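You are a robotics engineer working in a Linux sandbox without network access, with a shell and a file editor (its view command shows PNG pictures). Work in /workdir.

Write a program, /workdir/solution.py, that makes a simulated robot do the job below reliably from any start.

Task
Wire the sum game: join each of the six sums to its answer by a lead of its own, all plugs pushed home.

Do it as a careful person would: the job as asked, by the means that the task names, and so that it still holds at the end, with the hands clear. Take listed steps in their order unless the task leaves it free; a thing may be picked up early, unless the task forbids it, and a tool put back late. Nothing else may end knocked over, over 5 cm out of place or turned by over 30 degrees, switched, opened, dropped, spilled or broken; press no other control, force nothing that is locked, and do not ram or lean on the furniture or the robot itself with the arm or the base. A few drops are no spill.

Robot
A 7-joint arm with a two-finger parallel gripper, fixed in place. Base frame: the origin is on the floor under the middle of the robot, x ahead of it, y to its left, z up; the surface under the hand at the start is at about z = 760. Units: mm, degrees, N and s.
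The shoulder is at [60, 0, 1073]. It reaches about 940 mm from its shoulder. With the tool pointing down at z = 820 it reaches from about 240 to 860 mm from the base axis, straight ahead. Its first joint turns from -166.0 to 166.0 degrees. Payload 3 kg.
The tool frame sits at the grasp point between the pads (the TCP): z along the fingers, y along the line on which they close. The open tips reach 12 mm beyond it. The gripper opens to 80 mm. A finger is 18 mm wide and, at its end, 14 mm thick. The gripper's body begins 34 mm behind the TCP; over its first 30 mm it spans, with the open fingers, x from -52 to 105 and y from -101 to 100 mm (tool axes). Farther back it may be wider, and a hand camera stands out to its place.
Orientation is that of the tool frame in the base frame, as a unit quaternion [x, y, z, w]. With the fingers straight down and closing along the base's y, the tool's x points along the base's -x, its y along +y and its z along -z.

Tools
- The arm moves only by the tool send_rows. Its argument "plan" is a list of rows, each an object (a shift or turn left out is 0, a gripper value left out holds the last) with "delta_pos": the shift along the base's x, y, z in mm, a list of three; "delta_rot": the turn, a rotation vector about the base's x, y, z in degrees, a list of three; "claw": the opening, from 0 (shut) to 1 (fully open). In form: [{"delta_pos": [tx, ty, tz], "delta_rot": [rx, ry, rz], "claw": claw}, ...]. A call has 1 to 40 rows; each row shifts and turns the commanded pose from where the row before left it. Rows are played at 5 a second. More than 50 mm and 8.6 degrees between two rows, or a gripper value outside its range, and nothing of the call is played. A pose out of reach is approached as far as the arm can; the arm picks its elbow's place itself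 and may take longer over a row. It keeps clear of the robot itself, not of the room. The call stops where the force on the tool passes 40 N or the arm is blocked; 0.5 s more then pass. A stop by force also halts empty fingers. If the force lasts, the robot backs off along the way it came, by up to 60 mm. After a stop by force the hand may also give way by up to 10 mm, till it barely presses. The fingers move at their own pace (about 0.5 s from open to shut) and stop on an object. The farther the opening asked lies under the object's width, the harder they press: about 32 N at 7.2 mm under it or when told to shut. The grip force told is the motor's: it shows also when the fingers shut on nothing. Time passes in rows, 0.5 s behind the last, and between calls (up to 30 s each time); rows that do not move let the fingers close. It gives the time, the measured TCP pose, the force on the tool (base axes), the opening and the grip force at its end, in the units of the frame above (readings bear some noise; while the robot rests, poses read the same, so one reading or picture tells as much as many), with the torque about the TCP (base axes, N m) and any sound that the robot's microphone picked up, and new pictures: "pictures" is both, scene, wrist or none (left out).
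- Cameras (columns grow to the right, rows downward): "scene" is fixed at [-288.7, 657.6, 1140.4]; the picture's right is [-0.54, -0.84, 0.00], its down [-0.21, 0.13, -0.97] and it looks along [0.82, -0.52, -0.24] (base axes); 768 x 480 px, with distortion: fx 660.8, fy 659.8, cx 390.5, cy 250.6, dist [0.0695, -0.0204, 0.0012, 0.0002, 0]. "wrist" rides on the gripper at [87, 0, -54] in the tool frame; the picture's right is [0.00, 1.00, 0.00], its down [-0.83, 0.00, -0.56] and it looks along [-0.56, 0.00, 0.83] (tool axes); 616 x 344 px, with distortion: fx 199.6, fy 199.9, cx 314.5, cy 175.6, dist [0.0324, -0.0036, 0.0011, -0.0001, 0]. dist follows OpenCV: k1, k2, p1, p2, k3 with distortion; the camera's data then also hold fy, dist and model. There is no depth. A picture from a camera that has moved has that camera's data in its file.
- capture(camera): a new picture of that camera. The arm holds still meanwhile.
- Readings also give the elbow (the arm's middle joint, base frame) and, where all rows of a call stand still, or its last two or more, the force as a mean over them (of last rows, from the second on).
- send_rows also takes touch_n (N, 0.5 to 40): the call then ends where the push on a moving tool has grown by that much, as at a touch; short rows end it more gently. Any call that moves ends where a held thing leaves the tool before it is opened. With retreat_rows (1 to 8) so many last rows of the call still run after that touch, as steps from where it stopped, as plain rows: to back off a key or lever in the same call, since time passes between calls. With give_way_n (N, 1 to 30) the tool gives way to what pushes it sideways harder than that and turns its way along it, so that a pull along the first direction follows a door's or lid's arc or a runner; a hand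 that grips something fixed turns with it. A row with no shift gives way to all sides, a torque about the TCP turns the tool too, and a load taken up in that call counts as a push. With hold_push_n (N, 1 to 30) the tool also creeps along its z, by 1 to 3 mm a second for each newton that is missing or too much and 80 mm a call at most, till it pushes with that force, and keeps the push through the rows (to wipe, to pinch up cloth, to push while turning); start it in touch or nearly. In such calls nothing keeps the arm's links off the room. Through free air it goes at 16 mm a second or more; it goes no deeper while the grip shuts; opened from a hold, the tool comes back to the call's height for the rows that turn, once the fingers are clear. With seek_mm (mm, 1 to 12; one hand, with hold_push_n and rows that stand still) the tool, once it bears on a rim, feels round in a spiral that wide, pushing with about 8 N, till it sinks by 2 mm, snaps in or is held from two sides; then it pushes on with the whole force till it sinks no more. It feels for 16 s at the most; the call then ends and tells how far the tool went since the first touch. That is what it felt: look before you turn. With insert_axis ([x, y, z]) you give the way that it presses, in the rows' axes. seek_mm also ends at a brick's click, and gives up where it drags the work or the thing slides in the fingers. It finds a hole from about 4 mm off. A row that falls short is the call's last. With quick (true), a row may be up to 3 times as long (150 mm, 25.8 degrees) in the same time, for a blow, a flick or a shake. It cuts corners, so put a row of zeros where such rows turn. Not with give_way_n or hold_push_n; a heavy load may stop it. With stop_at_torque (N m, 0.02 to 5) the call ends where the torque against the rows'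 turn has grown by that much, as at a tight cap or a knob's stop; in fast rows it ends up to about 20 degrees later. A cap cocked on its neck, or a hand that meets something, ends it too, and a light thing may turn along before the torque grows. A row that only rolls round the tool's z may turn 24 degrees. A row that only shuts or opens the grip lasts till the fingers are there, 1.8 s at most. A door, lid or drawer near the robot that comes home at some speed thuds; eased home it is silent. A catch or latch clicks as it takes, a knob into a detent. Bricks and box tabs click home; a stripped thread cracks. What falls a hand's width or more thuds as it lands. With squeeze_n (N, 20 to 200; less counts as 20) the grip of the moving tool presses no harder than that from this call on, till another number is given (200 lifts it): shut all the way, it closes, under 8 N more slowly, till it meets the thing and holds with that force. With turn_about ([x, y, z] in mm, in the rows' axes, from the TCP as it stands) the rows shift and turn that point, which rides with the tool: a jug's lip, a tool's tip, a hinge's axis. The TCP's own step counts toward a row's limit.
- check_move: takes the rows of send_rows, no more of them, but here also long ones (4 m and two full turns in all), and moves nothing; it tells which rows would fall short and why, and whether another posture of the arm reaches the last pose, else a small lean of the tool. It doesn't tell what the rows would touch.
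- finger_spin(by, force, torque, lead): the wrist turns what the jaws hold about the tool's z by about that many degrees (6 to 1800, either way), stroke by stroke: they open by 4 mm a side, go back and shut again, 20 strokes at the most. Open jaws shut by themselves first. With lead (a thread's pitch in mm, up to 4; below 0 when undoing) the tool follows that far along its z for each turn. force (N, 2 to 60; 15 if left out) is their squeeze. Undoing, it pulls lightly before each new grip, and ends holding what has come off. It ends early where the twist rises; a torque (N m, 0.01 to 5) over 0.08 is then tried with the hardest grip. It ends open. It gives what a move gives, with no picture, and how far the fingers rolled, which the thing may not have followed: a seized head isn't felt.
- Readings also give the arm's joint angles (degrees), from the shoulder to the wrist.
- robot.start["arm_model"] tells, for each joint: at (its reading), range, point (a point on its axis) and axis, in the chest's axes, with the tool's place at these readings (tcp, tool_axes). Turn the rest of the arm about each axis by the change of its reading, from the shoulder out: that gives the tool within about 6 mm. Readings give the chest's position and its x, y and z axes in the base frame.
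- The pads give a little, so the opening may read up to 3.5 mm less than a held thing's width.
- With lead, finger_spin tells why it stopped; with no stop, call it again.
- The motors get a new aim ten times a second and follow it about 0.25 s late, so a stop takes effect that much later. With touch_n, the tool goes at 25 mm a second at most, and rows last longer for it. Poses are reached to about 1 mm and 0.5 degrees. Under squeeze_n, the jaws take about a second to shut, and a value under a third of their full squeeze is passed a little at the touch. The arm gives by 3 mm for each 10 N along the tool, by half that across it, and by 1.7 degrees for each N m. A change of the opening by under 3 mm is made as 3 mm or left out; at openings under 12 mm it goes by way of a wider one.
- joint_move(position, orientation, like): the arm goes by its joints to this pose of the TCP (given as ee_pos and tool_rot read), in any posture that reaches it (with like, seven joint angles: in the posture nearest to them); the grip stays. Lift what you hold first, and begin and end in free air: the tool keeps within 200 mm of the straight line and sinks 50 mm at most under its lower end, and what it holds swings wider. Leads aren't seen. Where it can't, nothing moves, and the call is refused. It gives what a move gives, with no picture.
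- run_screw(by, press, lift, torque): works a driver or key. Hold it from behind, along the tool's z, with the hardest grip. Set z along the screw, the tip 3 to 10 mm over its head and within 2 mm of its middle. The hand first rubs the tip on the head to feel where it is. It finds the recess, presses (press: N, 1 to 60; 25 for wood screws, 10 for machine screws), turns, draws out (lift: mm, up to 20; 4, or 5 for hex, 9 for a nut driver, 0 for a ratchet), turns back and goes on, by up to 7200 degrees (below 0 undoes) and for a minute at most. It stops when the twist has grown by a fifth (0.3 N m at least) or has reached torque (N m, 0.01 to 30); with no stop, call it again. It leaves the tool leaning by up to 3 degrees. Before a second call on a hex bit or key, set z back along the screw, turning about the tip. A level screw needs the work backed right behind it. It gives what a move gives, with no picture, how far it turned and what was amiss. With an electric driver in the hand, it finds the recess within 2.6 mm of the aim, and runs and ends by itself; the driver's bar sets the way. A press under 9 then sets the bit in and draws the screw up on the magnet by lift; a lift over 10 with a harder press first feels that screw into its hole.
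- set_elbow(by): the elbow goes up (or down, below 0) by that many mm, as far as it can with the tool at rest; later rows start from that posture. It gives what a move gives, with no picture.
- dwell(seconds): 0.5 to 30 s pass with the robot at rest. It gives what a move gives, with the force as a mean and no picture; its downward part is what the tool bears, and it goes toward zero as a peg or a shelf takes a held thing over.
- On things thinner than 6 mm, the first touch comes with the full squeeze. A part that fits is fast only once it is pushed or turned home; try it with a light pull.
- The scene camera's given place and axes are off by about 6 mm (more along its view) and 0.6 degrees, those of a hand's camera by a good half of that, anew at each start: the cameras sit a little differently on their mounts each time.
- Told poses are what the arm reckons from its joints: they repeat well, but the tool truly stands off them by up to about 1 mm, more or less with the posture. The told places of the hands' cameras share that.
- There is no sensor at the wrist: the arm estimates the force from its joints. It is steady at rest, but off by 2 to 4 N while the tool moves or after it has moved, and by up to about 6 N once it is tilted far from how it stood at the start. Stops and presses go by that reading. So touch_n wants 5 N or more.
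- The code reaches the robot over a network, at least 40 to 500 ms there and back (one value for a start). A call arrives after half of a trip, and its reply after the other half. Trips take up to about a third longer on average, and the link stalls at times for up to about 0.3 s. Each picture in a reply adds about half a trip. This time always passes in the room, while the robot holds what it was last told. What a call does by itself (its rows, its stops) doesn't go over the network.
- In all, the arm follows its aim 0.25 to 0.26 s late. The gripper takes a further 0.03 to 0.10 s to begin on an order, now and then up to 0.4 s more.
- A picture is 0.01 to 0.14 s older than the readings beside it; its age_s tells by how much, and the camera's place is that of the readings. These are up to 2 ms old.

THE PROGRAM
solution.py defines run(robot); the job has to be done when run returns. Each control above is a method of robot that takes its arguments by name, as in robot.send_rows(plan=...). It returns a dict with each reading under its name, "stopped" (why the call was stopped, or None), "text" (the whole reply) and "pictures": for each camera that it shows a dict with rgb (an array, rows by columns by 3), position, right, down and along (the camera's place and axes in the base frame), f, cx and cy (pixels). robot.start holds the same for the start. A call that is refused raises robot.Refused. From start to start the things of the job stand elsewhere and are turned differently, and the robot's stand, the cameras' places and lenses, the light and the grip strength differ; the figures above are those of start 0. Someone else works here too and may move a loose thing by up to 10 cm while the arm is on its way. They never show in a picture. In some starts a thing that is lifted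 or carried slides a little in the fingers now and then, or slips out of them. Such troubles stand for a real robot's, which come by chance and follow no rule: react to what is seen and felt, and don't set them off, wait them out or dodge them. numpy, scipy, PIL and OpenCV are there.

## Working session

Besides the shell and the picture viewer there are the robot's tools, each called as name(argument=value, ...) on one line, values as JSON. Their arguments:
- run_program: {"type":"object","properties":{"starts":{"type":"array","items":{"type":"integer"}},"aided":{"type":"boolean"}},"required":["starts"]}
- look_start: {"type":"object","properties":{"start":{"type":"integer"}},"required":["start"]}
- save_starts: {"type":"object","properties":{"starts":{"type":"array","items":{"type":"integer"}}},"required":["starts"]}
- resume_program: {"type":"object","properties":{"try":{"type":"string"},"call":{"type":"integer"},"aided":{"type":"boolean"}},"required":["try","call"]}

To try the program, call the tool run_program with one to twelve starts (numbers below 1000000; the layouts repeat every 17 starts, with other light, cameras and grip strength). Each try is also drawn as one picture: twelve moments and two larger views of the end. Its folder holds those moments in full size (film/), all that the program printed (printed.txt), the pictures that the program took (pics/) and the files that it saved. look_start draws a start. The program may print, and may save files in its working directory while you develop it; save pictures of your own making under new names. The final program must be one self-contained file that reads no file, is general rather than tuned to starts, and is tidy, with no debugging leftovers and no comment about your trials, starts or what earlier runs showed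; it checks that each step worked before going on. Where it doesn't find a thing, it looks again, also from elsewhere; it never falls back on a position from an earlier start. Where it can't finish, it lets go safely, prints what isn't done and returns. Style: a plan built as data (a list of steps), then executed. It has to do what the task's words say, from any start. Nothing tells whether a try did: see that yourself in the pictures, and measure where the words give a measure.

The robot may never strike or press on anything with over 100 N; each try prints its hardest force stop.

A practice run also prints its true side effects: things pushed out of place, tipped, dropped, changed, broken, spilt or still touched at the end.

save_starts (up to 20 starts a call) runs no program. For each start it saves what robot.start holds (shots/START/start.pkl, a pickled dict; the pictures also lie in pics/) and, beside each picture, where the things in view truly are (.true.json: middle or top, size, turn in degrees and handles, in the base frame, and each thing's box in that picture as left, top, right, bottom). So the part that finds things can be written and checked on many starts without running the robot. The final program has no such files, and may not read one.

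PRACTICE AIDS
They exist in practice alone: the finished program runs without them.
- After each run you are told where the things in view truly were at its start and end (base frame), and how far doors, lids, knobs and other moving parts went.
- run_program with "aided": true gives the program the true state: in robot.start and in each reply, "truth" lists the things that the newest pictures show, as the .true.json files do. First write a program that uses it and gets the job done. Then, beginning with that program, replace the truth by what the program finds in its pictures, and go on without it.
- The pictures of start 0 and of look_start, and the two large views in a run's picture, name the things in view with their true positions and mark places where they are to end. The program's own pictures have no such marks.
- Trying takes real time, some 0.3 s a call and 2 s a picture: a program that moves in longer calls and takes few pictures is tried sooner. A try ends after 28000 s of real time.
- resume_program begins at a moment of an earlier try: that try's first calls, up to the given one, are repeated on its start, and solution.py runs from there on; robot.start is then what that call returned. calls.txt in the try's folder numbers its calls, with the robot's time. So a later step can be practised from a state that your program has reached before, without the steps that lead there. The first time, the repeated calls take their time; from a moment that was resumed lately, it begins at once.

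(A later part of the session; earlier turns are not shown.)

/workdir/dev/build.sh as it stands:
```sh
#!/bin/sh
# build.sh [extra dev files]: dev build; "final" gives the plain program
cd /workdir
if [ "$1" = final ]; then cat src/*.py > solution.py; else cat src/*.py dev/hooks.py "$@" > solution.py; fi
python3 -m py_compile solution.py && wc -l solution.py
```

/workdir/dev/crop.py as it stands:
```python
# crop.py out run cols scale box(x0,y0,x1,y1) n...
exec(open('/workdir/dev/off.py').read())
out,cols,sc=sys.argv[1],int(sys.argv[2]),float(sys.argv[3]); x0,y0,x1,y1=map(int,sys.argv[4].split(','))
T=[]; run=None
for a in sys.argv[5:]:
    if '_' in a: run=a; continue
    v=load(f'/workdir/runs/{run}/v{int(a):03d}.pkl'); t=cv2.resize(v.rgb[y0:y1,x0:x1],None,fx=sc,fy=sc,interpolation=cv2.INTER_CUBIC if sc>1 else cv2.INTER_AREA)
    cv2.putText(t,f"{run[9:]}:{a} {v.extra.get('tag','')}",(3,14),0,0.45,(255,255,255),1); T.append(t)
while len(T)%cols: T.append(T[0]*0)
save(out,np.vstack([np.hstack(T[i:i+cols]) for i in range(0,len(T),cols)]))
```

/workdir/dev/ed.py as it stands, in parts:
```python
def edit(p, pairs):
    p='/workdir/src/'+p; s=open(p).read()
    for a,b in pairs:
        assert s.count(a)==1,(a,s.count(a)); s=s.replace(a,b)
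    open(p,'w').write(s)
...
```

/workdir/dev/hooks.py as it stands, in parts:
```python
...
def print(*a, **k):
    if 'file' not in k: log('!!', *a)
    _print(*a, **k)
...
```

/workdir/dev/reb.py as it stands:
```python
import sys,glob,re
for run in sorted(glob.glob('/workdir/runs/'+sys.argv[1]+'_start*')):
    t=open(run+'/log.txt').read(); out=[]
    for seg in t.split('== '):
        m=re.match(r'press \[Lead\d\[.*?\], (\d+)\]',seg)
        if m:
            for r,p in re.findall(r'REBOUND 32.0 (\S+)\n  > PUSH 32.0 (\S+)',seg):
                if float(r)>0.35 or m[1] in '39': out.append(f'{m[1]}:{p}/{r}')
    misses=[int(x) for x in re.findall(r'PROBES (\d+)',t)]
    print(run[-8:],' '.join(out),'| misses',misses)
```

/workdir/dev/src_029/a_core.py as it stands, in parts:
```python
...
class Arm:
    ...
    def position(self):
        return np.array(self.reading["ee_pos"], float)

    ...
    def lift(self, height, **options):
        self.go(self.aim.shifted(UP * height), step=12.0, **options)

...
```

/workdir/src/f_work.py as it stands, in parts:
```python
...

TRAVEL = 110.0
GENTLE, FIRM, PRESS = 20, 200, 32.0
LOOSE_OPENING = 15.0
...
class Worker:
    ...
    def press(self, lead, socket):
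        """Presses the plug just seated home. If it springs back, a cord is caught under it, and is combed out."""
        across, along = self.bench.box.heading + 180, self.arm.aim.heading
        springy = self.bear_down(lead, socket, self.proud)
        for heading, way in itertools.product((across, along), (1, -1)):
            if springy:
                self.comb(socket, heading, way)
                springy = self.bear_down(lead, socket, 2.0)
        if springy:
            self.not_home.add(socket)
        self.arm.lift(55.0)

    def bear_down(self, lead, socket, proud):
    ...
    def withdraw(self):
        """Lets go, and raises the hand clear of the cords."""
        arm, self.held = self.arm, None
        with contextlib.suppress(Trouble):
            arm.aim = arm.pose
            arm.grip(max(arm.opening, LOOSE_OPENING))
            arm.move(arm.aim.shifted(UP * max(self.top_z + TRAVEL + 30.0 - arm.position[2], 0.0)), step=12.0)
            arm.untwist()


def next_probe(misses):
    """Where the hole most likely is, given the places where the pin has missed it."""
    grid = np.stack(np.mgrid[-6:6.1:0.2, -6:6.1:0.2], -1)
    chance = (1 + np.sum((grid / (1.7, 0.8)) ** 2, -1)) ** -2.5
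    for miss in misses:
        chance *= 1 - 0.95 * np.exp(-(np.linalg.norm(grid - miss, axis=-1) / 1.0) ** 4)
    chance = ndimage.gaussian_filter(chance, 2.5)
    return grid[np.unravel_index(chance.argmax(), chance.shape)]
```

```bash
cd /workdir && python3 dev/crop.py a 3 1.0 0,0,616,344 030_start107 86 87 88 89 90 91; sed -n 318,342p runs/030_start114/log.txt | cut -c1-170; ls runs/030_start107 | head -20; ls runs/030_start107/film
```

```text
  > REBOUND 12.0 0.0
  > PUSH 12.0 -0.8
  > seat True
   #268 t459 n2 dz0.0 p[293.9, 537.9, 841.6] F[-0.4, -0.5, 0.3] w14.8 q[50, 28, 16, 119, -13, 35, -60]   
== press [Lead4[ 1.  -0.1], 2] #268
   #269 t460 n2 dz8.0 p[294.1, 538.0, 849.7] F[0.0, 0.2, -0.7] w14.8 q[50, 26, 16, 119, -13, 36, -60]   
   #270 t462 n2 dz0.0 p[294.1, 538.1, 849.6] F[0.3, 0.4, -0.7] w6.0 q[50, 26, 16, 119, -13, 36, -60] sq20  
  > CLASP True 1 7.2 6.0
   #271 t464 n2 dz-3.5 p[293.7, 538.3, 849.6] F[0.4, -1.4, 7.5] w6.5 q[50, 26, 16, 119, -13, 36, -60]   
   #272 t465 n2 dz-3.5 p[293.6, 538.5, 849.2] F[0.1, -1.1, 12.8] w6.5 q[50, 26, 16, 119, -13, 35, -60]   
   #273 t466 n2 dz-3.5 p[293.4, 538.5, 848.2] F[-0.6, -1.1, 18.0] w6.5 q[50, 27, 16, 120, -13, 35, -60]   
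   #274 t467 n2 dz-3.5 p[293.1, 538.6, 846.9] F[0.1, -1.7, 23.1] w6.6 q[50, 27, 16, 120, -13, 34, -60]   
   #275 t468 n2 dz-3.4 p[293.2, 537.1, 842.2] F[-0.1, -0.4, 1.8] w6.8 q[50, 27, 16, 120, -13, 34, -60]  stopped in row 2: the force on the tool passed its limit at  
   #276 t469 n2 dz-3.5 p[293.3, 537.3, 842.2] F[-1.0, -2.3, 8.7] w6.8 q[50, 27, 16, 120, -13, 34, -60]   
   #277 t470 n2 dz-3.5 p[293.4, 537.4, 842.2] F[-0.3, -4.5, 14.9] w6.8 q[50, 27, 16, 120, -14, 34, -59]   
   #278 t471 n2 dz-3.5 p[293.4, 537.3, 842.2] F[0.5, -4.1, 22.2] w6.8 q[50, 27, 16, 120, -14, 33, -59]   
   #279 t472 n2 dz-3.5 p[293.3, 537.3, 842.1] F[-0.4, -3.9, 27.8] w6.8 q[50, 27, 16, 120, -14, 33, -59]   
   #280 t473 n1 dz-1.5 p[293.4, 537.1, 842.0] F[-1.4, -3.2, 31.1] w6.8 q[50, 27, 16, 120, -14, 33, -59]   
   #281 t475 n7 dz15.3 p[293.5, 537.5, 842.1] F[-0.7, -2.8, 3.2] w6.8 q[50, 27, 16, 120, -14, 34, -59]   
  > REBOUND 32.0 0.1
  > PUSH 32.0 -0.4
   #282 t477 n2 dz0.0 p[293.4, 537.4, 842.2] F[-0.3, 0.0, 0.0] w14.8 q[50, 27, 16, 120, -14, 34, -59]   
  > bear_down False
   #283 t479 n5 dz55.0 p[293.7, 538.5, 896.8] F[0.6, -0.2, -0.8] w14.8 q[48, 21, 19, 120, -11, 40, -61]   
== pick [Lead5[-0.4  0.6]] #283
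calls.txt
film
film.png
log.txt
pics
printed.txt
solution.py
top.pkl
v000.pkl
v001.pkl
v002.pkl
v003.pkl
v004.pkl
v005.pkl
v006.pkl
v007.pkl
v008.pkl
v009.pkl
v010.pkl
v011.pkl
00_0s.png
01_40s.png
02_91s.png
03_132s.png
04_214s.png
05_301s.png
06_474s.png
07_656s.png
08_810s.png
09_950s.png
10_1174s.png
11_1351s.png
```

View /workdir/v/a.png

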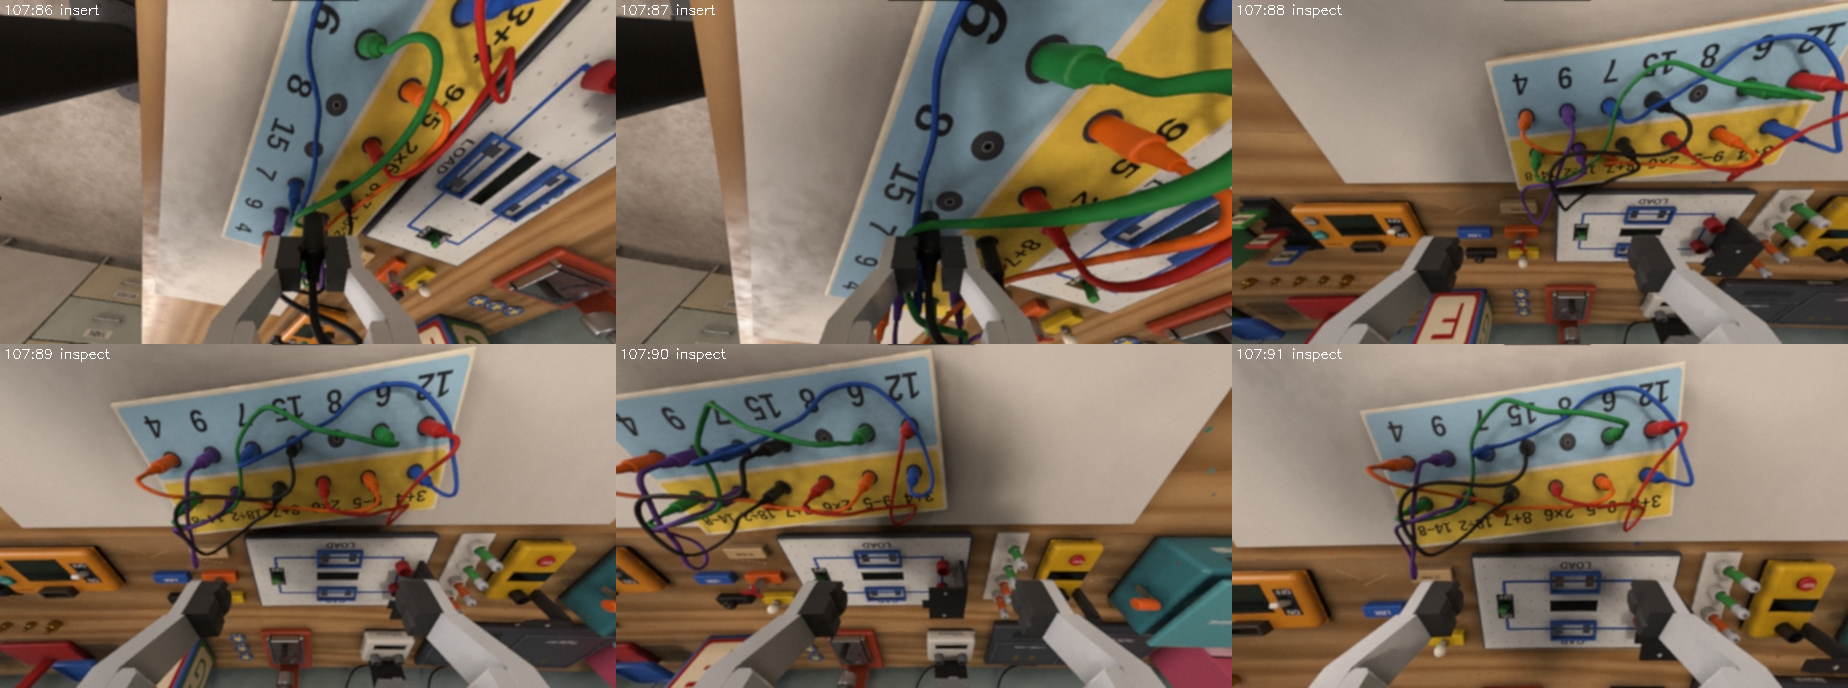

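```bash
cd /workdir && for b in 024 028 030; do python3 dev/reb.py $b | sed 's/.*| misses//' | tr -d '[],' | tr ' ' '\n' | grep -v '^$' | sort -n | uniq -c | tr '\n' ';'; echo; done; for s in 107 112 105 114 106; do echo start $s; grep -B8 "PROBES [2-9]" runs/030_start$s/log.txt >/dev/null; grep "== insert\|gauged\|PROBES" runs/030_start$s/log.txt | grep -B2 "PROBES [2-9]" | cut -c1-200; done
```

```text
    137 0;      4 1;      1 2;      3 5;      1 6;
     96 0;      8 1;      2 3;      1 4;      2 5;
    131 0;      3 1;      4 2;      2 3;      2 4;      4 5;
start 107
== insert [Lead0[ 0.7 -0.6], 1] #114
  > gauged Held([-2.3 -0.4 32. ] a0.0 s0.00) [[-1.7, -0.4, 30.4], [-2.6, -0.1, 32.4]]
  > PROBES 2 [[-0.0, 0.5], [1.3, 0.1]] hit [-1.4 -0.1]
--
== insert [Lead4[-0.7 -0.5], 5] #505
  > gauged Held([-2.7 -0.3 32.6] a0.0 s0.00) [[-2.9, -0.4, 31.4], [-1.9, -0.2, 31.7]]
  > PROBES 5 [[-0.5, -0.4], [0.3, 0.4], [1.5, 0.1], [-1.2, 0.5], [0.7, -0.4]] hit False
  > gauged Held([-1.7 -0.1 32.4] a0.0 s0.00) [[-1.9, -0.2, 31.7], [-2.0, -0.0, 33.3]]
  > PROBES 5 [[-0.5, -0.4], [0.3, 0.4], [1.5, 0.1], [-1.2, 0.5], [0.7, -0.4]] hit [-2.1  0.1]
start 112
== insert [Lead5[ 1.1 -0. ], 6] #182
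  > gauged Held([-3.6  0.6 32.5] a0.0 s0.00) [[-2.5, 0.9, 30.5], [-2.4, 0.4, 31.9]]
  > PROBES 3 [[-0.0, 0.7], [-0.4, 0.6], [1.2, -0.1]] hit [-0.5 -0. ]
--
== insert [Lead4[-0.4  0.6], 10] #386
  > gauged Held([-3.8  0.5 31.7] a0.0 s0.00) [[-2.5, 0.4, 30.6], [-3.3, 0.8, 31.1]]
  > PROBES 5 [[0.2, -0.4], [-0.5, 0.6], [1.5, 0.2], [-1.0, -0.0], [0.7, 0.6]] hit False
  > gauged Held([-2.7  0.6 31.3] a0.0 s0.00) [[-3.3, 0.8, 31.1], [-4.3, 0.6, 33.3]]
  > PROBES 5 [[0.2, -0.4], [-0.5, 0.6], [1.5, 0.2], [-1.0, -0.0], [0.7, 0.6]] hit [-2.  -0.1]
start 105
== insert [Lead0[0.3 0.7], 4] #608
  > gauged Held([-3.4 -0.2 30.7] a0.0 s0.00) [[-2.0, -0.2, 29.2], [-1.7, -0.5, 28.8]]
  > PROBES 4 [[-0.5, 0.8], [0.8, -0.5], [-0.5, -0.1], [1.6, 0.4]] hit [-2.5 -0.2]
start 114
== insert [Lead5[-0.4  0.6], 10] #368
  > gauged Held([-2.  -0.1 31.6] a0.0 s0.00) [[-2.8, 0.1, 31.2], [-3.8, 0.0, 33.9]]
  > PROBES 4 [[0.0, 0.5], [-0.2, 0.4], [1.6, 1.2], [1.1, 0.5]] hit [-1.4  0.6]
start 106
== insert [Lead4[-0.7 -0.5], 5] #486
  > gauged Held([-3.6  0.2 31.3] a0.0 s0.00) [[-2.7, 0.2, 30.1], [-1.6, 0.2, 29.1]]
  > PROBES 2 [[-0.2, 0.1], [0.9, -0.4]] hit [-1.5  0.1]
== insert [Lead2[0.3 0.6], 11] #558
  > gauged Held([-2.4  0.5 31.3] a0.0 s0.00) [[-1.7, 0.6, 29.5], [-1.5, 0.7, 31.0]]
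  > PROBES 3 [[-0.2, 0.0], [0.2, -0.7], [0.9, -0.0]] hit [-1.9 -0.3]
```

```bash
cd /workdir && for b in 024 028 029 030; do echo $b; cat runs/${b}_start*/log.txt | grep "PROBES [1-9]" | sed 's/  > PROBES //' | awk '{n=$1; sub(/.*hit /,""); printf "%s:%s  ", n, $0}'; echo; done
```

```text
024
1:[-1.1 -0.7]  1:[-0.2 -0.8]  5:False  5:[-0.4  0.7]  5:False  6:[-0.9  0.8]  2:[-1.7  0.6]  1:[-0.8 -0.1]  1:[1.2 0.1]  
028
1:[-0.4 -0.7]  4:[-2.1 -0.4]  1:[0.  0.1]  1:[ 0.2 -0. ]  5:False  5:[-1.8 -0.4]  1:[-1.5 -0.1]  3:[-0.7  0.3]  3:[-1.3  0. ]  1:[-0.2 -0.1]  1:[0.6 0.1]  1:[0.4 0.1]  1:[-1.   0.5]  
029
2:[-2.5 -0.2]  3:[-1.3  0.2]  1:[-0.8 -0. ]  5:False  6:[-1.  -0.4]  1:[-1.4  0.2]  
030
1:[-0.8 -0.1]  4:[-2.5 -0.2]  2:[-1.5  0.1]  3:[-1.9 -0.3]  2:[-1.4 -0.1]  5:False  5:[-2.1  0.1]  3:[-0.5 -0. ]  5:False  5:[-2.  -0.1]  2:[-1.   0.2]  1:[0.6 0.1]  2:[-1.5  0.3]  4:[-1.4  0.6]  1:[-1.7 -0.1]  
```

```bash
cd /workdir && python3 - <<'EOF'
exec(open('/workdir/dev/ed.py').read())
edit('f_work.py',[
('''TRAVEL = 110.0
''','''TRAVEL, ABOVE_CORDS = 110.0, 150.0
'''),
('''            self.not_home.add(socket)
        self.arm.lift(55.0)
''','''            self.not_home.add(socket)
        self.arm.lift(self.top_z + ABOVE_CORDS - self.arm.position[2])
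'''),
('''max(self.top_z + TRAVEL + 30.0 - arm.position[2], 0.0)''','''max(self.top_z + ABOVE_CORDS - arm.position[2], 0.0)'''),
('''    """Where the hole most likely is, given the places where the pin has missed it."""
    grid = np.stack(np.mgrid[-6:6.1:0.2, -6:6.1:0.2], -1)
    chance = (1 + np.sum((grid / (1.7, 0.8)) ** 2, -1)) ** -2.5
''','''    """Where to dip the pin next, given where it has missed. A plug that is not quite upright has its tip ahead."""
    grid = np.stack(np.mgrid[-6:6.1:0.2, -6:6.1:0.2], -1)
    chance = (1 + np.sum(((grid + (0.4, 0.0)) / (1.7, 0.8)) ** 2, -1)) ** -2.5
'''),
])
EOF
python3 - <<'EOF'
exec(open('/workdir/dev/off.py').read())
m=[]
for i in range(10): p=next_probe(m); m.append(p)
print(np.array(m).round(1).tolist())
EOF
tail -5 runs/030_start107/calls.txt; ls runs/030_start107/pics | tail -4; cat src/b_box.py src/c_read.py src/d_plugs.py
```

```text
[[-0.4, 0.0], [-1.6, 0.0], [0.8, 0.0], [-0.4, 0.8], [-0.4, -0.8], [-2.6, 0.0], [1.8, 0.0], [-1.8, -1.0], [1.0, 1.0], [-1.8, 1.0]]
842 1345.8 s dwell
843 1345.9 s capture
844 1347.9 s send_rows
845 1349.0 s dwell
846 1349.1 s capture
904_wrist.json
904_wrist.png
907_wrist.json
907_wrist.png


# ---------------------------------------------------------------- seeing the box

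def spot_box(view, top_z):
    """A rough frame of the box's top from its yellow and blue halves, or None."""
    red, green, blue = np.moveaxis(view.rgb.astype(np.float32), -1, 0)
    yellow = 3 * (np.minimum(red, green) - blue) / (red + green + blue + 30)
    under = np.append(view.position[:2], top_z)
    sheet = Sheet(Frame(under, 0.0), (520, 520), 4.0)
    seen = view.sample(yellow * view.clear(), sheet.points)
    pattern = Sheet(Frame(np.zeros(3), 0.0), (200, 200), 4.0)
    best, found = 0.45, None
    for heading in range(0, 360, 4):
        x, y = np.moveaxis(Frame(np.zeros(3), heading).local(pattern.points), -1, 0)
        inside = (abs(x) < BOX_HALF[0]) & (abs(y) < BOX_HALF[1])
        around = (x > -BOX_HALF[0] - 30) & (x < BOX_HALF[0]) & (abs(y) < BOX_HALF[1] + 30)
        shape = np.where(inside, np.where(x > 0, 0.8, -0.35), 0.0)
        shape = np.where(around, shape - shape[around].mean(), 0.0).astype(np.float32)
        area = (around / around.sum()).astype(np.float32)
        spread = cv2.filter2D(seen ** 2, -1, area) - cv2.filter2D(seen, -1, area) ** 2
        score = cv2.filter2D(seen, -1, shape / around.sum()) / shape[around].std() / np.sqrt(spread + 0.02)
        cell = np.unravel_index(score.argmax(), score.shape)
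        if score[cell] > best:
            best, found = score[cell], Frame(sheet.points[cell], float(heading))
    return found


def ink(view, sheet):
    """How much darker than its surroundings each point of a sheet is, and where it is in view."""
    valid = ndimage.binary_erosion(view.sample(view.clear(), sheet.points) > 0.99, iterations=2, border_value=1)
    light = view.sample(view.rgb.max(-1), sheet.points)
    size = int(22 / sheet.step) | 1
    paper = cv2.morphologyEx(cv2.GaussianBlur(light, (0, 0), 1 / sheet.step), cv2.MORPH_CLOSE,
                             np.ones((size, size), np.uint8))
    return np.where(valid, np.clip(1 - light / (paper + 1), 0, 1), 0).astype(np.float32), valid


def top_sheet(box, margin=0.0):
    return Sheet(box, BOX_HALF + margin, 0.5)


def cut(image, sheet, xy, half):
    """The part of a sheet's image round a point."""
    (row, column), (rows, columns) = np.round(sheet.cells(xy)).astype(int), np.round(np.divide(half, sheet.step))
    return image[row - int(rows):row + int(rows) + 1, column - int(columns):column + int(columns) + 1]


def fit_disc(view, centre):
    """The middle of the dark socket disc near a point, from its rim; None if too little of it shows."""
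    light, clear = view.rgb.max(-1), view.clear()
    spokes = np.array([level(angle) for angle in range(0, 360, 9)])
    radii = np.arange(4.5, 11.5, 0.125)
    for _ in range(3):
        points = centre + spokes[:, None] * radii[:, None]
        profile = ndimage.gaussian_filter1d(view.sample(light, points), 3, axis=1)
        rise = np.gradient(profile, axis=1)
        radius = radii[rise.argmax(1)]
        good = ((profile[:, -1] > 1.5 * profile.min(1)) & (view.sample(clear, points).min(1) > 0.99)
                & (radius > radii[0]) & (radius < radii[-1]))
        if good.sum() < 22:
            return None
        rim = spokes[good, :2] * radius[good, None]
        fit = least_squares(lambda c: np.append(np.linalg.norm(rim - c[:2], axis=1) - c[2],
                                                0.5 * (c[2] - DISC_RADIUS)),
                            (0, 0, DISC_RADIUS), loss="cauchy", f_scale=0.25)
        centre = centre + np.append(fit.x[:2], 0.0)
    return centre if np.sum(abs(fit.fun[:-1]) < 0.5) >= 22 and abs(fit.x[2] - DISC_RADIUS) < 1.2 else None


def find_discs(view, box, reach=16.0):
    """The middles of the socket discs that show near where `box` has them, by socket."""
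    sheet = Sheet(box, BOX_HALF + 10, 1.0)
    dark, _ = ink(view, sheet)
    radius = np.hypot(*np.mgrid[-12:13, -12:13])
    ring, halo = (radius > 3.5) & (radius < 7.5), (radius > 9) & (radius < 12)
    score = cv2.filter2D(dark, -1, (ring / ring.sum() - halo / halo.sum()).astype(np.float32))
    found = {}
    for index, socket in enumerate(SOCKETS):
        near = np.where(np.linalg.norm(sheet.xy - socket, axis=-1) < reach, score, 0)
        if near.max() > 0.22:
            centre = fit_disc(view, sheet.points[np.unravel_index(near.argmax(), near.shape)])
            if centre is not None:
                found[index] = centre
    return found


def place_box(view, top_z, least):
    """A frame of the box from one view, if at least so many of its sockets show; else None."""
    box = spot_box(view, top_z)
    discs = find_discs(view, box) if box else {}
    return fit_frame(SOCKETS[list(discs)], np.array(list(discs.values()))) if len(discs) >= least else None


def calibrate(views, box):
    """The camera's mount, the box's frame and the pixel error that remains, from the discs in several views."""
    sightings = []
    for view in views:
        discs = find_discs(view, box)
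        if len(discs) >= 4:
            sightings.append((view, SOCKETS[list(discs)], view.project(list(discs.values()))))
    if len(sightings) < len(views) - 2:
        raise Trouble("the sockets do not show well enough")

    def errors(x):
        frame = Frame(x[6:9], x[9])
        for view, _, _ in sightings:
            view.remount(x[:6])
        misses = [(view.project(frame.world(sockets)) - pixels).ravel() for view, sockets, pixels in sightings]
        return np.concatenate(misses + [x[:3] / 10, x[3:6] / 1.5])

    fit = least_squares(errors, np.r_[np.zeros(6), box.origin, box.heading], loss="soft_l1", f_scale=0.5)
    for view in views:
        view.remount(fit.x[:6])
    return fit.x[:6], Frame(fit.x[6:9], fit.x[9]), float(np.sqrt(np.mean(fit.fun ** 2)))


def map_top(views, box):
    """The print on the box's top, blended from the views that show each part best."""
    total, weights = 0.0, 1e-9
    for view in views:
        discs = find_discs(view, box)
        if len(discs) < 4:
            continue
        sheet = top_sheet(fit_frame(SOCKETS[list(discs)], np.array(list(discs.values()))))
        dark, valid = ink(view, sheet)
        rays = view.position - sheet.points
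        sharpness = (100 * rays[..., 2] / np.sum(rays ** 2, -1)) ** 4
        inside = np.clip(ndimage.distance_transform_edt(valid) * sheet.step / 12 - 0.3, 0, 1)
        total, weights = total + inside * sharpness * dark, weights + inside * sharpness
    return (total / weights).astype(np.float32)


def track_box(view, box, top, reach=14.0):
    """The box's frame from the labels and discs that show within `reach` of `box`; None if they do not fit."""
    marks = np.vstack([SOCKETS, LABELS])
    pattern = top_sheet(box)
    for search in (reach, 4.0):
        sheet = top_sheet(box, 30.0)
        dark, valid = ink(view, sheet)
        used, places, labels_in_view = [], [], 0
        for index, mark in enumerate(marks):
            half = np.array([11.0, 11.0 if index < len(SOCKETS) else 20.0])
            if cut(valid, sheet, mark, half).mean() < 0.85:
                continue
            labels_in_view += index >= len(SOCKETS)
            score = cv2.matchTemplate(cut(dark, sheet, mark, half + search), cut(top, pattern, mark, half),
                                      cv2.TM_CCOEFF_NORMED)
            if score.max() > 0.7:
                peak = ndimage.center_of_mass(np.clip(score - score.max() + 0.04, 0, None))
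                used.append(index)
                places.append(box.world(mark + search - np.array(peak) * sheet.step))
        if len(used) < 4:
            return None
        local, places, used = marks[used], np.array(places), np.array(used)
        guesses = [fit_frame(local[list(pair)], places[list(pair)])
                   for pair in itertools.combinations(range(len(used)), 2)]
        agree = max((np.linalg.norm(guess.world(local) - places, axis=1) < 1.5 for guess in guesses), key=np.sum)
        if agree.sum() < 4 or np.sum(used[agree] >= len(SOCKETS)) < max(2, 0.5 * labels_in_view):
            return None
        box = fit_frame(local[agree], places[agree])
    return box


# ---------------------------------------------------------------- reading the sums

GLYPHS = "0123456789+-*/"
FONT = np.array([[" .:+#".index(shade) for shade in row] for row in (
    "  :##:   .:#+    .+##+.  :+##+.    .++.  +####+   :##+. .######: :+##+.  .+##+                                  ",
    " :####: .+###   .##++##..##+##+    +##. .##::::  :#++#+ .++++##:.##:+##..##++#+    ..                      ..   ",
    " ##..## :::##   .+:  ##..+: .#+   :###. .#+     .##. ..     .##.:#+ .##.:#+  ##.   ++           .+:  :+.   ::   ",
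    ".#+  :#.  .##       .##.    :#+  .+++#. .##:::  .#+.:.      +#: .##..##.:#:  +#:  .#+            +#::#+    ..   ",
    ".#:  :#:  .##       +#+   .+##.  ++.+#. .#####+ :#####+    .#+   :####: .##..##:.:+##+:.:+++++:.  +##+  ::+++::.",
    ".#:  :#:  .##     .+#+.   .+##: :#: +#:  :: .##::##..##:   +#.  .+#++#+. +#####::######::+###++.  :##+  :++++++:",
    ".#+  :#.  .##    .##+       .##.+#++##+.     :#::#+  :#:  .##   :#+  +#:  .:.+#. ..##.           :#++#:   ....  ",
    " ##. ##   .##    +#+    :+. .##.:######:.:.  +#:.##  +#:  :#+   +#:  +#: .. .##.   ++           .++. ++.   ::   ",
    " :####: .:+##::.:##++::.:##++#+    .+#: .##++##. +#++##.  +#:   :##::##..##++#:    ::            .    .    :.   ",
    "  :##:  :+###++.:#####+. :+##+.     :+.  :+##+.   +##+.   +#.    :+##+.  .+##:                                  ",
)], np.float32).reshape(10, len(GLYPHS), 8).transpose(1, 0, 2).copy()
OPERATIONS = {"+": operator.add, "-": operator.sub, "*": operator.mul, "/": operator.truediv}


def read_label(patch):
    """The likely texts of a patch of print, best first. All glyphs are equally wide."""
    patch = cv2.GaussianBlur(patch, (0, 0), 0.7)
    patch = np.clip((patch - np.median(patch)) / (np.percentile(patch, 98) - np.median(patch) + 1e-6), 0, 1)
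    rows, columns = np.nonzero(patch > 0.5)
    height, width = np.ptp(rows) + 1.0, np.ptp(columns) + 1.0
    count = int(np.clip(round((width / height + 0.1) / 0.79), 1, 5))
    pitch, choices = (width + 0.1 * height) / count, []
    for place in range(count):
        scores = np.zeros(len(GLYPHS))
        for down, right in itertools.product((-1.0, -0.5, 0.0), (-2.5, -1.5, -0.5, 0.5, 1.5)):
            grid = np.meshgrid(rows.min() + down + height * np.linspace(0, 1, 40),
                               columns.min() + right - 0.05 * height + pitch * (place + np.linspace(0, 1, 32)),
                               indexing="ij")
            cell = cv2.resize(ndimage.map_coordinates(patch, grid, order=1), (8, 10), interpolation=cv2.INTER_AREA)
            scores = np.maximum(scores, [cv2.matchTemplate(cell, glyph, cv2.TM_CCOEFF_NORMED)[0, 0] for glyph in FONT])
        choices.append([(score, glyph) for score, glyph in zip(scores, GLYPHS) if score >= scores.max() - 0.05])
    readings = sorted(itertools.product(*choices), key=lambda glyphs: -sum(score for score, _ in glyphs))
    return ["".join(glyph for _, glyph in glyphs) for glyphs in readings]


def value_of(text):
    terms = re.fullmatch(r"(\d+)(?:(\D)([1-9]\d*))?", text)
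    return terms and (OPERATIONS[terms[2]](int(terms[1]), int(terms[3])) if terms[2] else int(terms[1]))


def read_pairs(top, box):
    """For each sum its text, its socket and the socket of its answer."""
    sheet = top_sheet(box)
    texts = [read_label(cut(top, sheet, LABELS[i], (13, 23 if i in SUMS else 19))) for i in range(len(SOCKETS))]
    answers = {int(texts[i][0]): i for i in ANSWERS if texts[i][0].isdigit()}
    pairs = []
    for index in SUMS:
        text = next((text for text in texts[index] if value_of(text) in answers), None)
        if text is None:
            raise Trouble(f"the sum read as {texts[index][0]} has no answer on the box")
        pairs.append((f"{text}={value_of(text):g}", index, answers.pop(value_of(text))))
    return pairs


# ---------------------------------------------------------------- seeing the mat and the plugs

def tint_of(rgb, white):
    """Colour without brightness: the logarithms of red and of blue over green, 0 for the mat's white."""
    red, green, blue = np.moveaxis(np.log(np.asarray(rgb, np.float32) / white * white.mean() + 4), -1, 0)
    return np.stack([red - green, blue - green], -1).astype(np.float32)


def find_mat(views, box):
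    """The frame of the mat under the box, and its colour."""
    floor = box.lifted(-BOX_HEIGHT)
    sheet = Sheet(floor, (300, 600), 3.0)
    shown = [view.sample(view.clear() * (1 - box_outline(view, box)), sheet.points) > 0.99 for view in views]
    colours = [view.sample(view.rgb, sheet.points) for view in views]
    beside = (abs(sheet.xy[..., 0]) < 60) & (abs(abs(sheet.xy[..., 1]) - 260) < 80)
    white = np.median(np.vstack([rgb[valid & beside] for rgb, valid in zip(colours, shown)]), 0)
    votes = [valid * np.where(np.linalg.norm(tint_of(rgb, white), axis=-1) < 0.15, 1.0, -1.0)
             for rgb, valid in zip(colours, shown)]
    vote = np.clip(np.sum(votes, 0), -1, 1).astype(np.float32)
    pattern, best, found = Sheet(Frame(np.zeros(3), 0.0), (300, 500), 3.0), -np.inf, None
    for turn in range(-30, 31, 2):
        beyond = np.max(abs(Frame(np.zeros(3), turn).local(pattern.points)) - MAT_HALF, -1)
        rim = np.where(abs(beyond) < 20, -np.sign(beyond), 0).astype(np.float32)
        score = cv2.filter2D(vote, -1, rim, borderType=cv2.BORDER_CONSTANT)
        if score.max() > best:
            best = score.max()
            found = Frame(sheet.points[np.unravel_index(score.argmax(), score.shape)], box.heading + turn)
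    return found, white


def box_outline(view, box):
    """1 where the picture shows the box."""
    corners = np.array([(1, 1), (1, -1), (-1, -1), (-1, 1), (1, 1)]) * (BOX_HALF + 2)
    edge = np.vstack([np.linspace(a, b, 20) for a, b in zip(corners, corners[1:])])
    mask = np.zeros(view.rgb.shape[:2], np.float32)
    for height in (0.0, -BOX_HEIGHT / 2, -BOX_HEIGHT):
        cv2.fillPoly(mask, [view.project(box.world(edge, height)).astype(np.int32)], 1.0)
    return mask


def likeness(view, white, tint=None):
    """From 0 to 1, how much each pixel looks like a lead of this tint, or like any lead on the mat."""
    rgb = cv2.GaussianBlur(view.rgb.astype(np.float32), (0, 0), 0.6)
    seen, light = tint_of(rgb, white), (rgb / white).max(-1)
    strength = np.linalg.norm(seen, axis=-1)
    paper = cv2.morphologyEx(cv2.GaussianBlur(light, (0, 0), 2), cv2.MORPH_CLOSE, np.ones((35, 35), np.uint8))
    dark = np.clip((0.75 - light / (paper + 0.01)) / 0.4, 0, 1)
    if tint is None:
        return np.maximum(dark, np.clip(strength / 0.4 - 0.3, 0, 1))
    if np.linalg.norm(tint) < 0.3:
        return dark * np.clip((0.45 - strength) / 0.2, 0, 1)
    along = seen @ tint / (tint @ tint)
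    across = abs(seen @ np.array([-tint[1], tint[0]])) / (tint @ tint)
    return (np.clip(along / 0.6 - 0.2, 0, 1) * np.clip((0.35 * along + 0.05 - across) / 0.12, 0, 1)).astype(np.float32)


def widened(alike):
    """Solid patches grown by a pixel: against a coloured ground their edges take on another tint."""
    cross = cv2.getStructuringElement(cv2.MORPH_CROSS, (3, 3))
    return np.maximum(alike, cv2.dilate(cv2.erode(alike, cross), cross, iterations=2))


@dataclass
class Plug:
    """A plug: the middle of its body's front face, and the way its pin points."""
    front: np.ndarray
    axis: np.ndarray
    score: float = 0.0

    @property
    def heading(self):
        return heading_of(self.axis)

    def at(self, back):
        return self.front - np.multiply.outer(back, self.axis)

    def distance(self, points):
        """How far points are from the plug's axis, seen from above."""
        back = np.clip((self.front - points) @ self.axis, -PIN, BODY + RELIEF)
        return np.linalg.norm((points - self.at(back))[..., :2], axis=-1)

    def in_tool(self, position, axes):
        return Plug((self.front - position) @ axes, self.axis @ axes, self.score)

    def from_tool(self, position, axes):
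        return Plug(position + axes @ self.front, axes @ self.axis, self.score)


def spot_plugs(view, alike, sheet, least=0.65):
    """The plugs that lie in a sheet's plane, roughly placed, best first."""
    seen = view.sample(alike * view.clear(), sheet.points)
    pattern, scores = Sheet(Frame(np.zeros(3), 0.0), (42, 42), sheet.step), []
    headings = np.arange(0, 360, 10)
    for heading in headings:
        ahead, aside = np.moveaxis(Frame(np.zeros(3), heading).local(pattern.points), -1, 0)
        back, aside = BODY / 2 - ahead, abs(aside)
        radius = np.interp(back, (BODY, BODY + 0.1, BODY + RELIEF, BODY + RELIEF + 5), (6.0, 4.2, 2.5, 2.0))
        parts = ((1.0, (back > 0) & (back < BODY) & (aside < 5.5)),
                 (0.25, (back > BODY) & (back < BODY + RELIEF + 14) & (aside < radius)),
                 (-0.7, (back > 0) & (back < BODY + RELIEF + 8) & (aside > radius + 2) & (aside < radius + 8)),
                 (-0.55, (back < -3) & (back > -22) & (aside < 6)))
        shape = sum(weight * part / part.sum() for weight, part in parts)
        scores.append(cv2.filter2D(seen, -1, shape.astype(np.float32)))
    best, plugs = np.max(scores, 0), []
    while best.max() > least:
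        cell = np.unravel_index(best.argmax(), best.shape)
        axis = level(sheet.frame.heading + headings[np.argmax([score[cell] for score in scores])])
        plugs.append(Plug(sheet.points[cell] + axis * BODY / 2, axis, float(best[cell])))
        offset = sheet.points - sheet.points[cell]
        best[np.linalg.norm(offset - np.clip(offset @ axis, -22, 15)[..., None] * axis, axis=-1) < 11] = 0
    return plugs


def silhouette(view, plug, pixels):
    """From 0 to 1, how much of each pixel the plug's body and relief cover."""
    first = unit(np.cross(plug.axis, view.position - plug.front))
    angles = np.linspace(0, 2 * np.pi, 24, endpoint=False)[:, None]
    ring = np.cos(angles) * first + np.sin(angles) * np.cross(plug.axis, first)
    distance = np.inf
    for part in (((0, BODY_RADIUS), (BODY, BODY_RADIUS)), ((BODY, 4.2), (BODY + RELIEF, 2.5))):
        points = view.project(np.vstack([plug.at(back) + radius * ring for back, radius in part]))
        sides = ConvexHull(points).equations
        distance = np.minimum(distance, np.max(pixels @ sides[:, :2].T + sides[:, 2], -1))
    return 0.5 - 0.5 * np.tanh(distance / 1.2)


def fit_plug(view, alike, model, spreads, longest=BODY + RELIEF):
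    """The plug `model(x)` whose outline fits best; x starts at 0 and stays within about `spreads`."""
    spreads, x = np.asarray(spreads, float), np.zeros(len(spreads))
    clear = view.clear()
    for margin in (7, 4):
        plug = model(x)
        mask = np.zeros(alike.shape, np.uint8)
        ends = view.project(plug.at(np.array([0.0, longest - BODY_RADIUS]))).round().astype(int)
        radius = BODY_RADIUS * view.picture["f"] / ((plug.front - view.position) @ view.axes[:, 2])
        thickness = int(np.clip(2 * (radius + margin), 1, 99))
        cv2.line(mask, tuple(map(int, ends[0])), tuple(map(int, ends[1])), 1, thickness)
        rows, columns = np.nonzero(mask * clear)
        if len(rows) < 60:
            return plug
        pixels, seen = np.column_stack([columns, rows]).astype(float), alike[rows, columns]
        x = least_squares(lambda x: np.append(silhouette(view, model(x), pixels) - seen, x / spreads), x,
                          loss="soft_l1", f_scale=0.4, max_nfev=25).x
    plug = model(x)
    cover = silhouette(view, plug, pixels)
    plug.score = float(np.minimum(cover, seen).sum() / (np.maximum(cover, seen).sum() + 1e-6))
    return plug


def fit_lying(view, alike, rough):
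    return fit_plug(view, alike, lambda x: Plug(rough.front + np.append(x[:2], 0.0), level(rough.heading + x[2])),
                    (5, 5, 10))


def bare_paper(view, box, top):
    """Two maps of the box's top: where blank paper is in view, and where that shows the paper's own colour."""
    sheet = top_sheet(box)
    blank = (ndimage.maximum_filter(top, 7) < 0.25) & (view.sample(view.clear(), sheet.points) > 0.99)
    rgb, bare = view.sample(view.rgb, sheet.points), np.zeros(sheet.shape, bool)
    for half in (blank & (sheet.xy[..., 0] > 0), blank & (sheet.xy[..., 0] <= 0)):
        if half.any():
            seen, paper = rgb[half], np.median(rgb[half], 0) + 1
            bare[half] = (np.linalg.norm(tint_of(seen, paper), axis=-1) < 0.22) & (seen[:, 1] > 0.65 * paper[1])
    return blank, bare


def see_through(views, box, top):
    """For each socket, the share of the paper that a plug in it would hide that shows bare, over all the views."""
    sheet, counts = top_sheet(box), np.zeros((len(SOCKETS), 2))
    for view in views:
        maps = bare_paper(view, box, top)
        for index, socket in enumerate(box.world(SOCKETS)):
            across = unit(np.cross(UP, view.position - socket)) * np.linspace(-3.5, 3.5, 5)[:, None, None]
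            rays = socket + np.linspace(6, BODY, 12)[:, None] * UP + across - view.position
            behind = view.position + rays * (socket[2] - view.position[2]) / rays[..., 2:]
            cells = np.moveaxis(sheet.cells(box.local(behind)), -1, 0)
            counts[index] += [ndimage.map_coordinates(image, cells, order=0).sum() for image in maps]
    return counts[:, 1] / (counts[:, 0] + 10)


def fit_held(view, alike, held):
    """The plug between the pads, taken to have slid along its axis since it was `held` there (tool frame)."""
    def model(x, slide):
        return Plug(held.at(x[1] + slide) + (0.0, x[0], 0.0), held.axis).from_tool(view.tcp, view.tool)

    fits = [fit_plug(view, alike, lambda x: model(x, slide), (2.0, 4.0), longest=BODY - 6) for slide in (-5, 0, 5)]
    return max(fits, key=lambda plug: plug.score).in_tool(view.tcp, view.tool)


def fit_rim(view, front):
    """The middle of an upright plug's front at a known height, from the edge of its rim towards the camera."""
    spokes = np.array([level(heading_of(view.position - front) + angle) for angle in range(-80, 81, 8)])
    steps = np.linspace(-3.5, 3.5, 29)
    for _ in range(5):
        points = front + BODY_RADIUS * spokes
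        rim = view.project(points)
        tangents = view.project(points + 0.1 * np.cross(UP, spokes)) - rim
        normals = tangents[:, ::-1] * (1, -1) / np.linalg.norm(tangents, axis=1, keepdims=True)
        normals *= np.sign(np.sum(normals * (view.project(points + spokes) - rim), 1, keepdims=True))
        pixels = (rim[:, None] + normals[:, None] * steps[:, None]).astype(np.float32)
        colours = cv2.remap(view.rgb.astype(np.float32), pixels[..., 0], pixels[..., 1], cv2.INTER_CUBIC)
        outside = colours[:, -5:].mean(1, keepdims=True)
        contrast = colours[:, :5].mean(1, keepdims=True) - outside
        inside = np.sum((colours - outside) * contrast, -1) / (np.sum(contrast ** 2, -1) + 1)
        offsets = (np.clip(inside, -0.1, 1.1).mean(1) - 0.5) * np.ptp(steps)
        weights = np.clip(np.linalg.norm(contrast[:, 0], axis=1) / 40, 0, 1)
        slopes = np.stack([np.sum((view.project(points + way) - rim) * normals, 1) for way in np.eye(3)[:2]], 1)
        fit = least_squares(lambda x: weights * (slopes @ x - offsets), (0, 0), loss="soft_l1", f_scale=0.3)
        front = front + np.append(fit.x, 0.0)
    return front


def tint_of_plug(view, white, plug):
    across = np.cross(UP, plug.axis) * np.linspace(-3, 3, 5)[:, None, None]
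    rgb = view.sample(view.rgb, plug.at(np.linspace(4, BODY - 4, 9)) + across)
    return np.median(tint_of(rgb, white).reshape(-1, 2), 0)
```

```bash
cd /workdir && python3 - <<'EOF'
exec(open('/workdir/dev/ed.py').read())
edit('f_work.py',[
('''        """Presses the plug just seated home. If it springs back, a cord is caught under it, and is combed out."""
''','''        """Presses the plug just seated home. If it springs back, a cord is caught under it, and is combed out.

        The hand then rises straight up with the fingers close together, so that any cord round them slips off.
        """
'''),
])
EOF
dev/build.sh final; awk 'length>120{print FILENAME": "FNR}' solution.py; python3 -m pyflakes solution.py 2>&1 | head; grep -n -i "open(\|pickle\|truth\|start [0-9]\|trial\|debug" solution.py; grep -n "print(" solution.py; cp -r src dev/src_031
```

```text
1543 solution.py
python3.13: No module named pyflakes
1431:                print(f"putting the plug down: {trouble}")
1510:            print(f"{step.name}: {trouble}")
1523:            print(f"looking round: {trouble}")
1538:            print(f"checking the plugs: {trouble}")
1543:    print("All sums are joined to their answers." if plan and not undone else f"Not done: {undone or 'all the sums'}.")
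```

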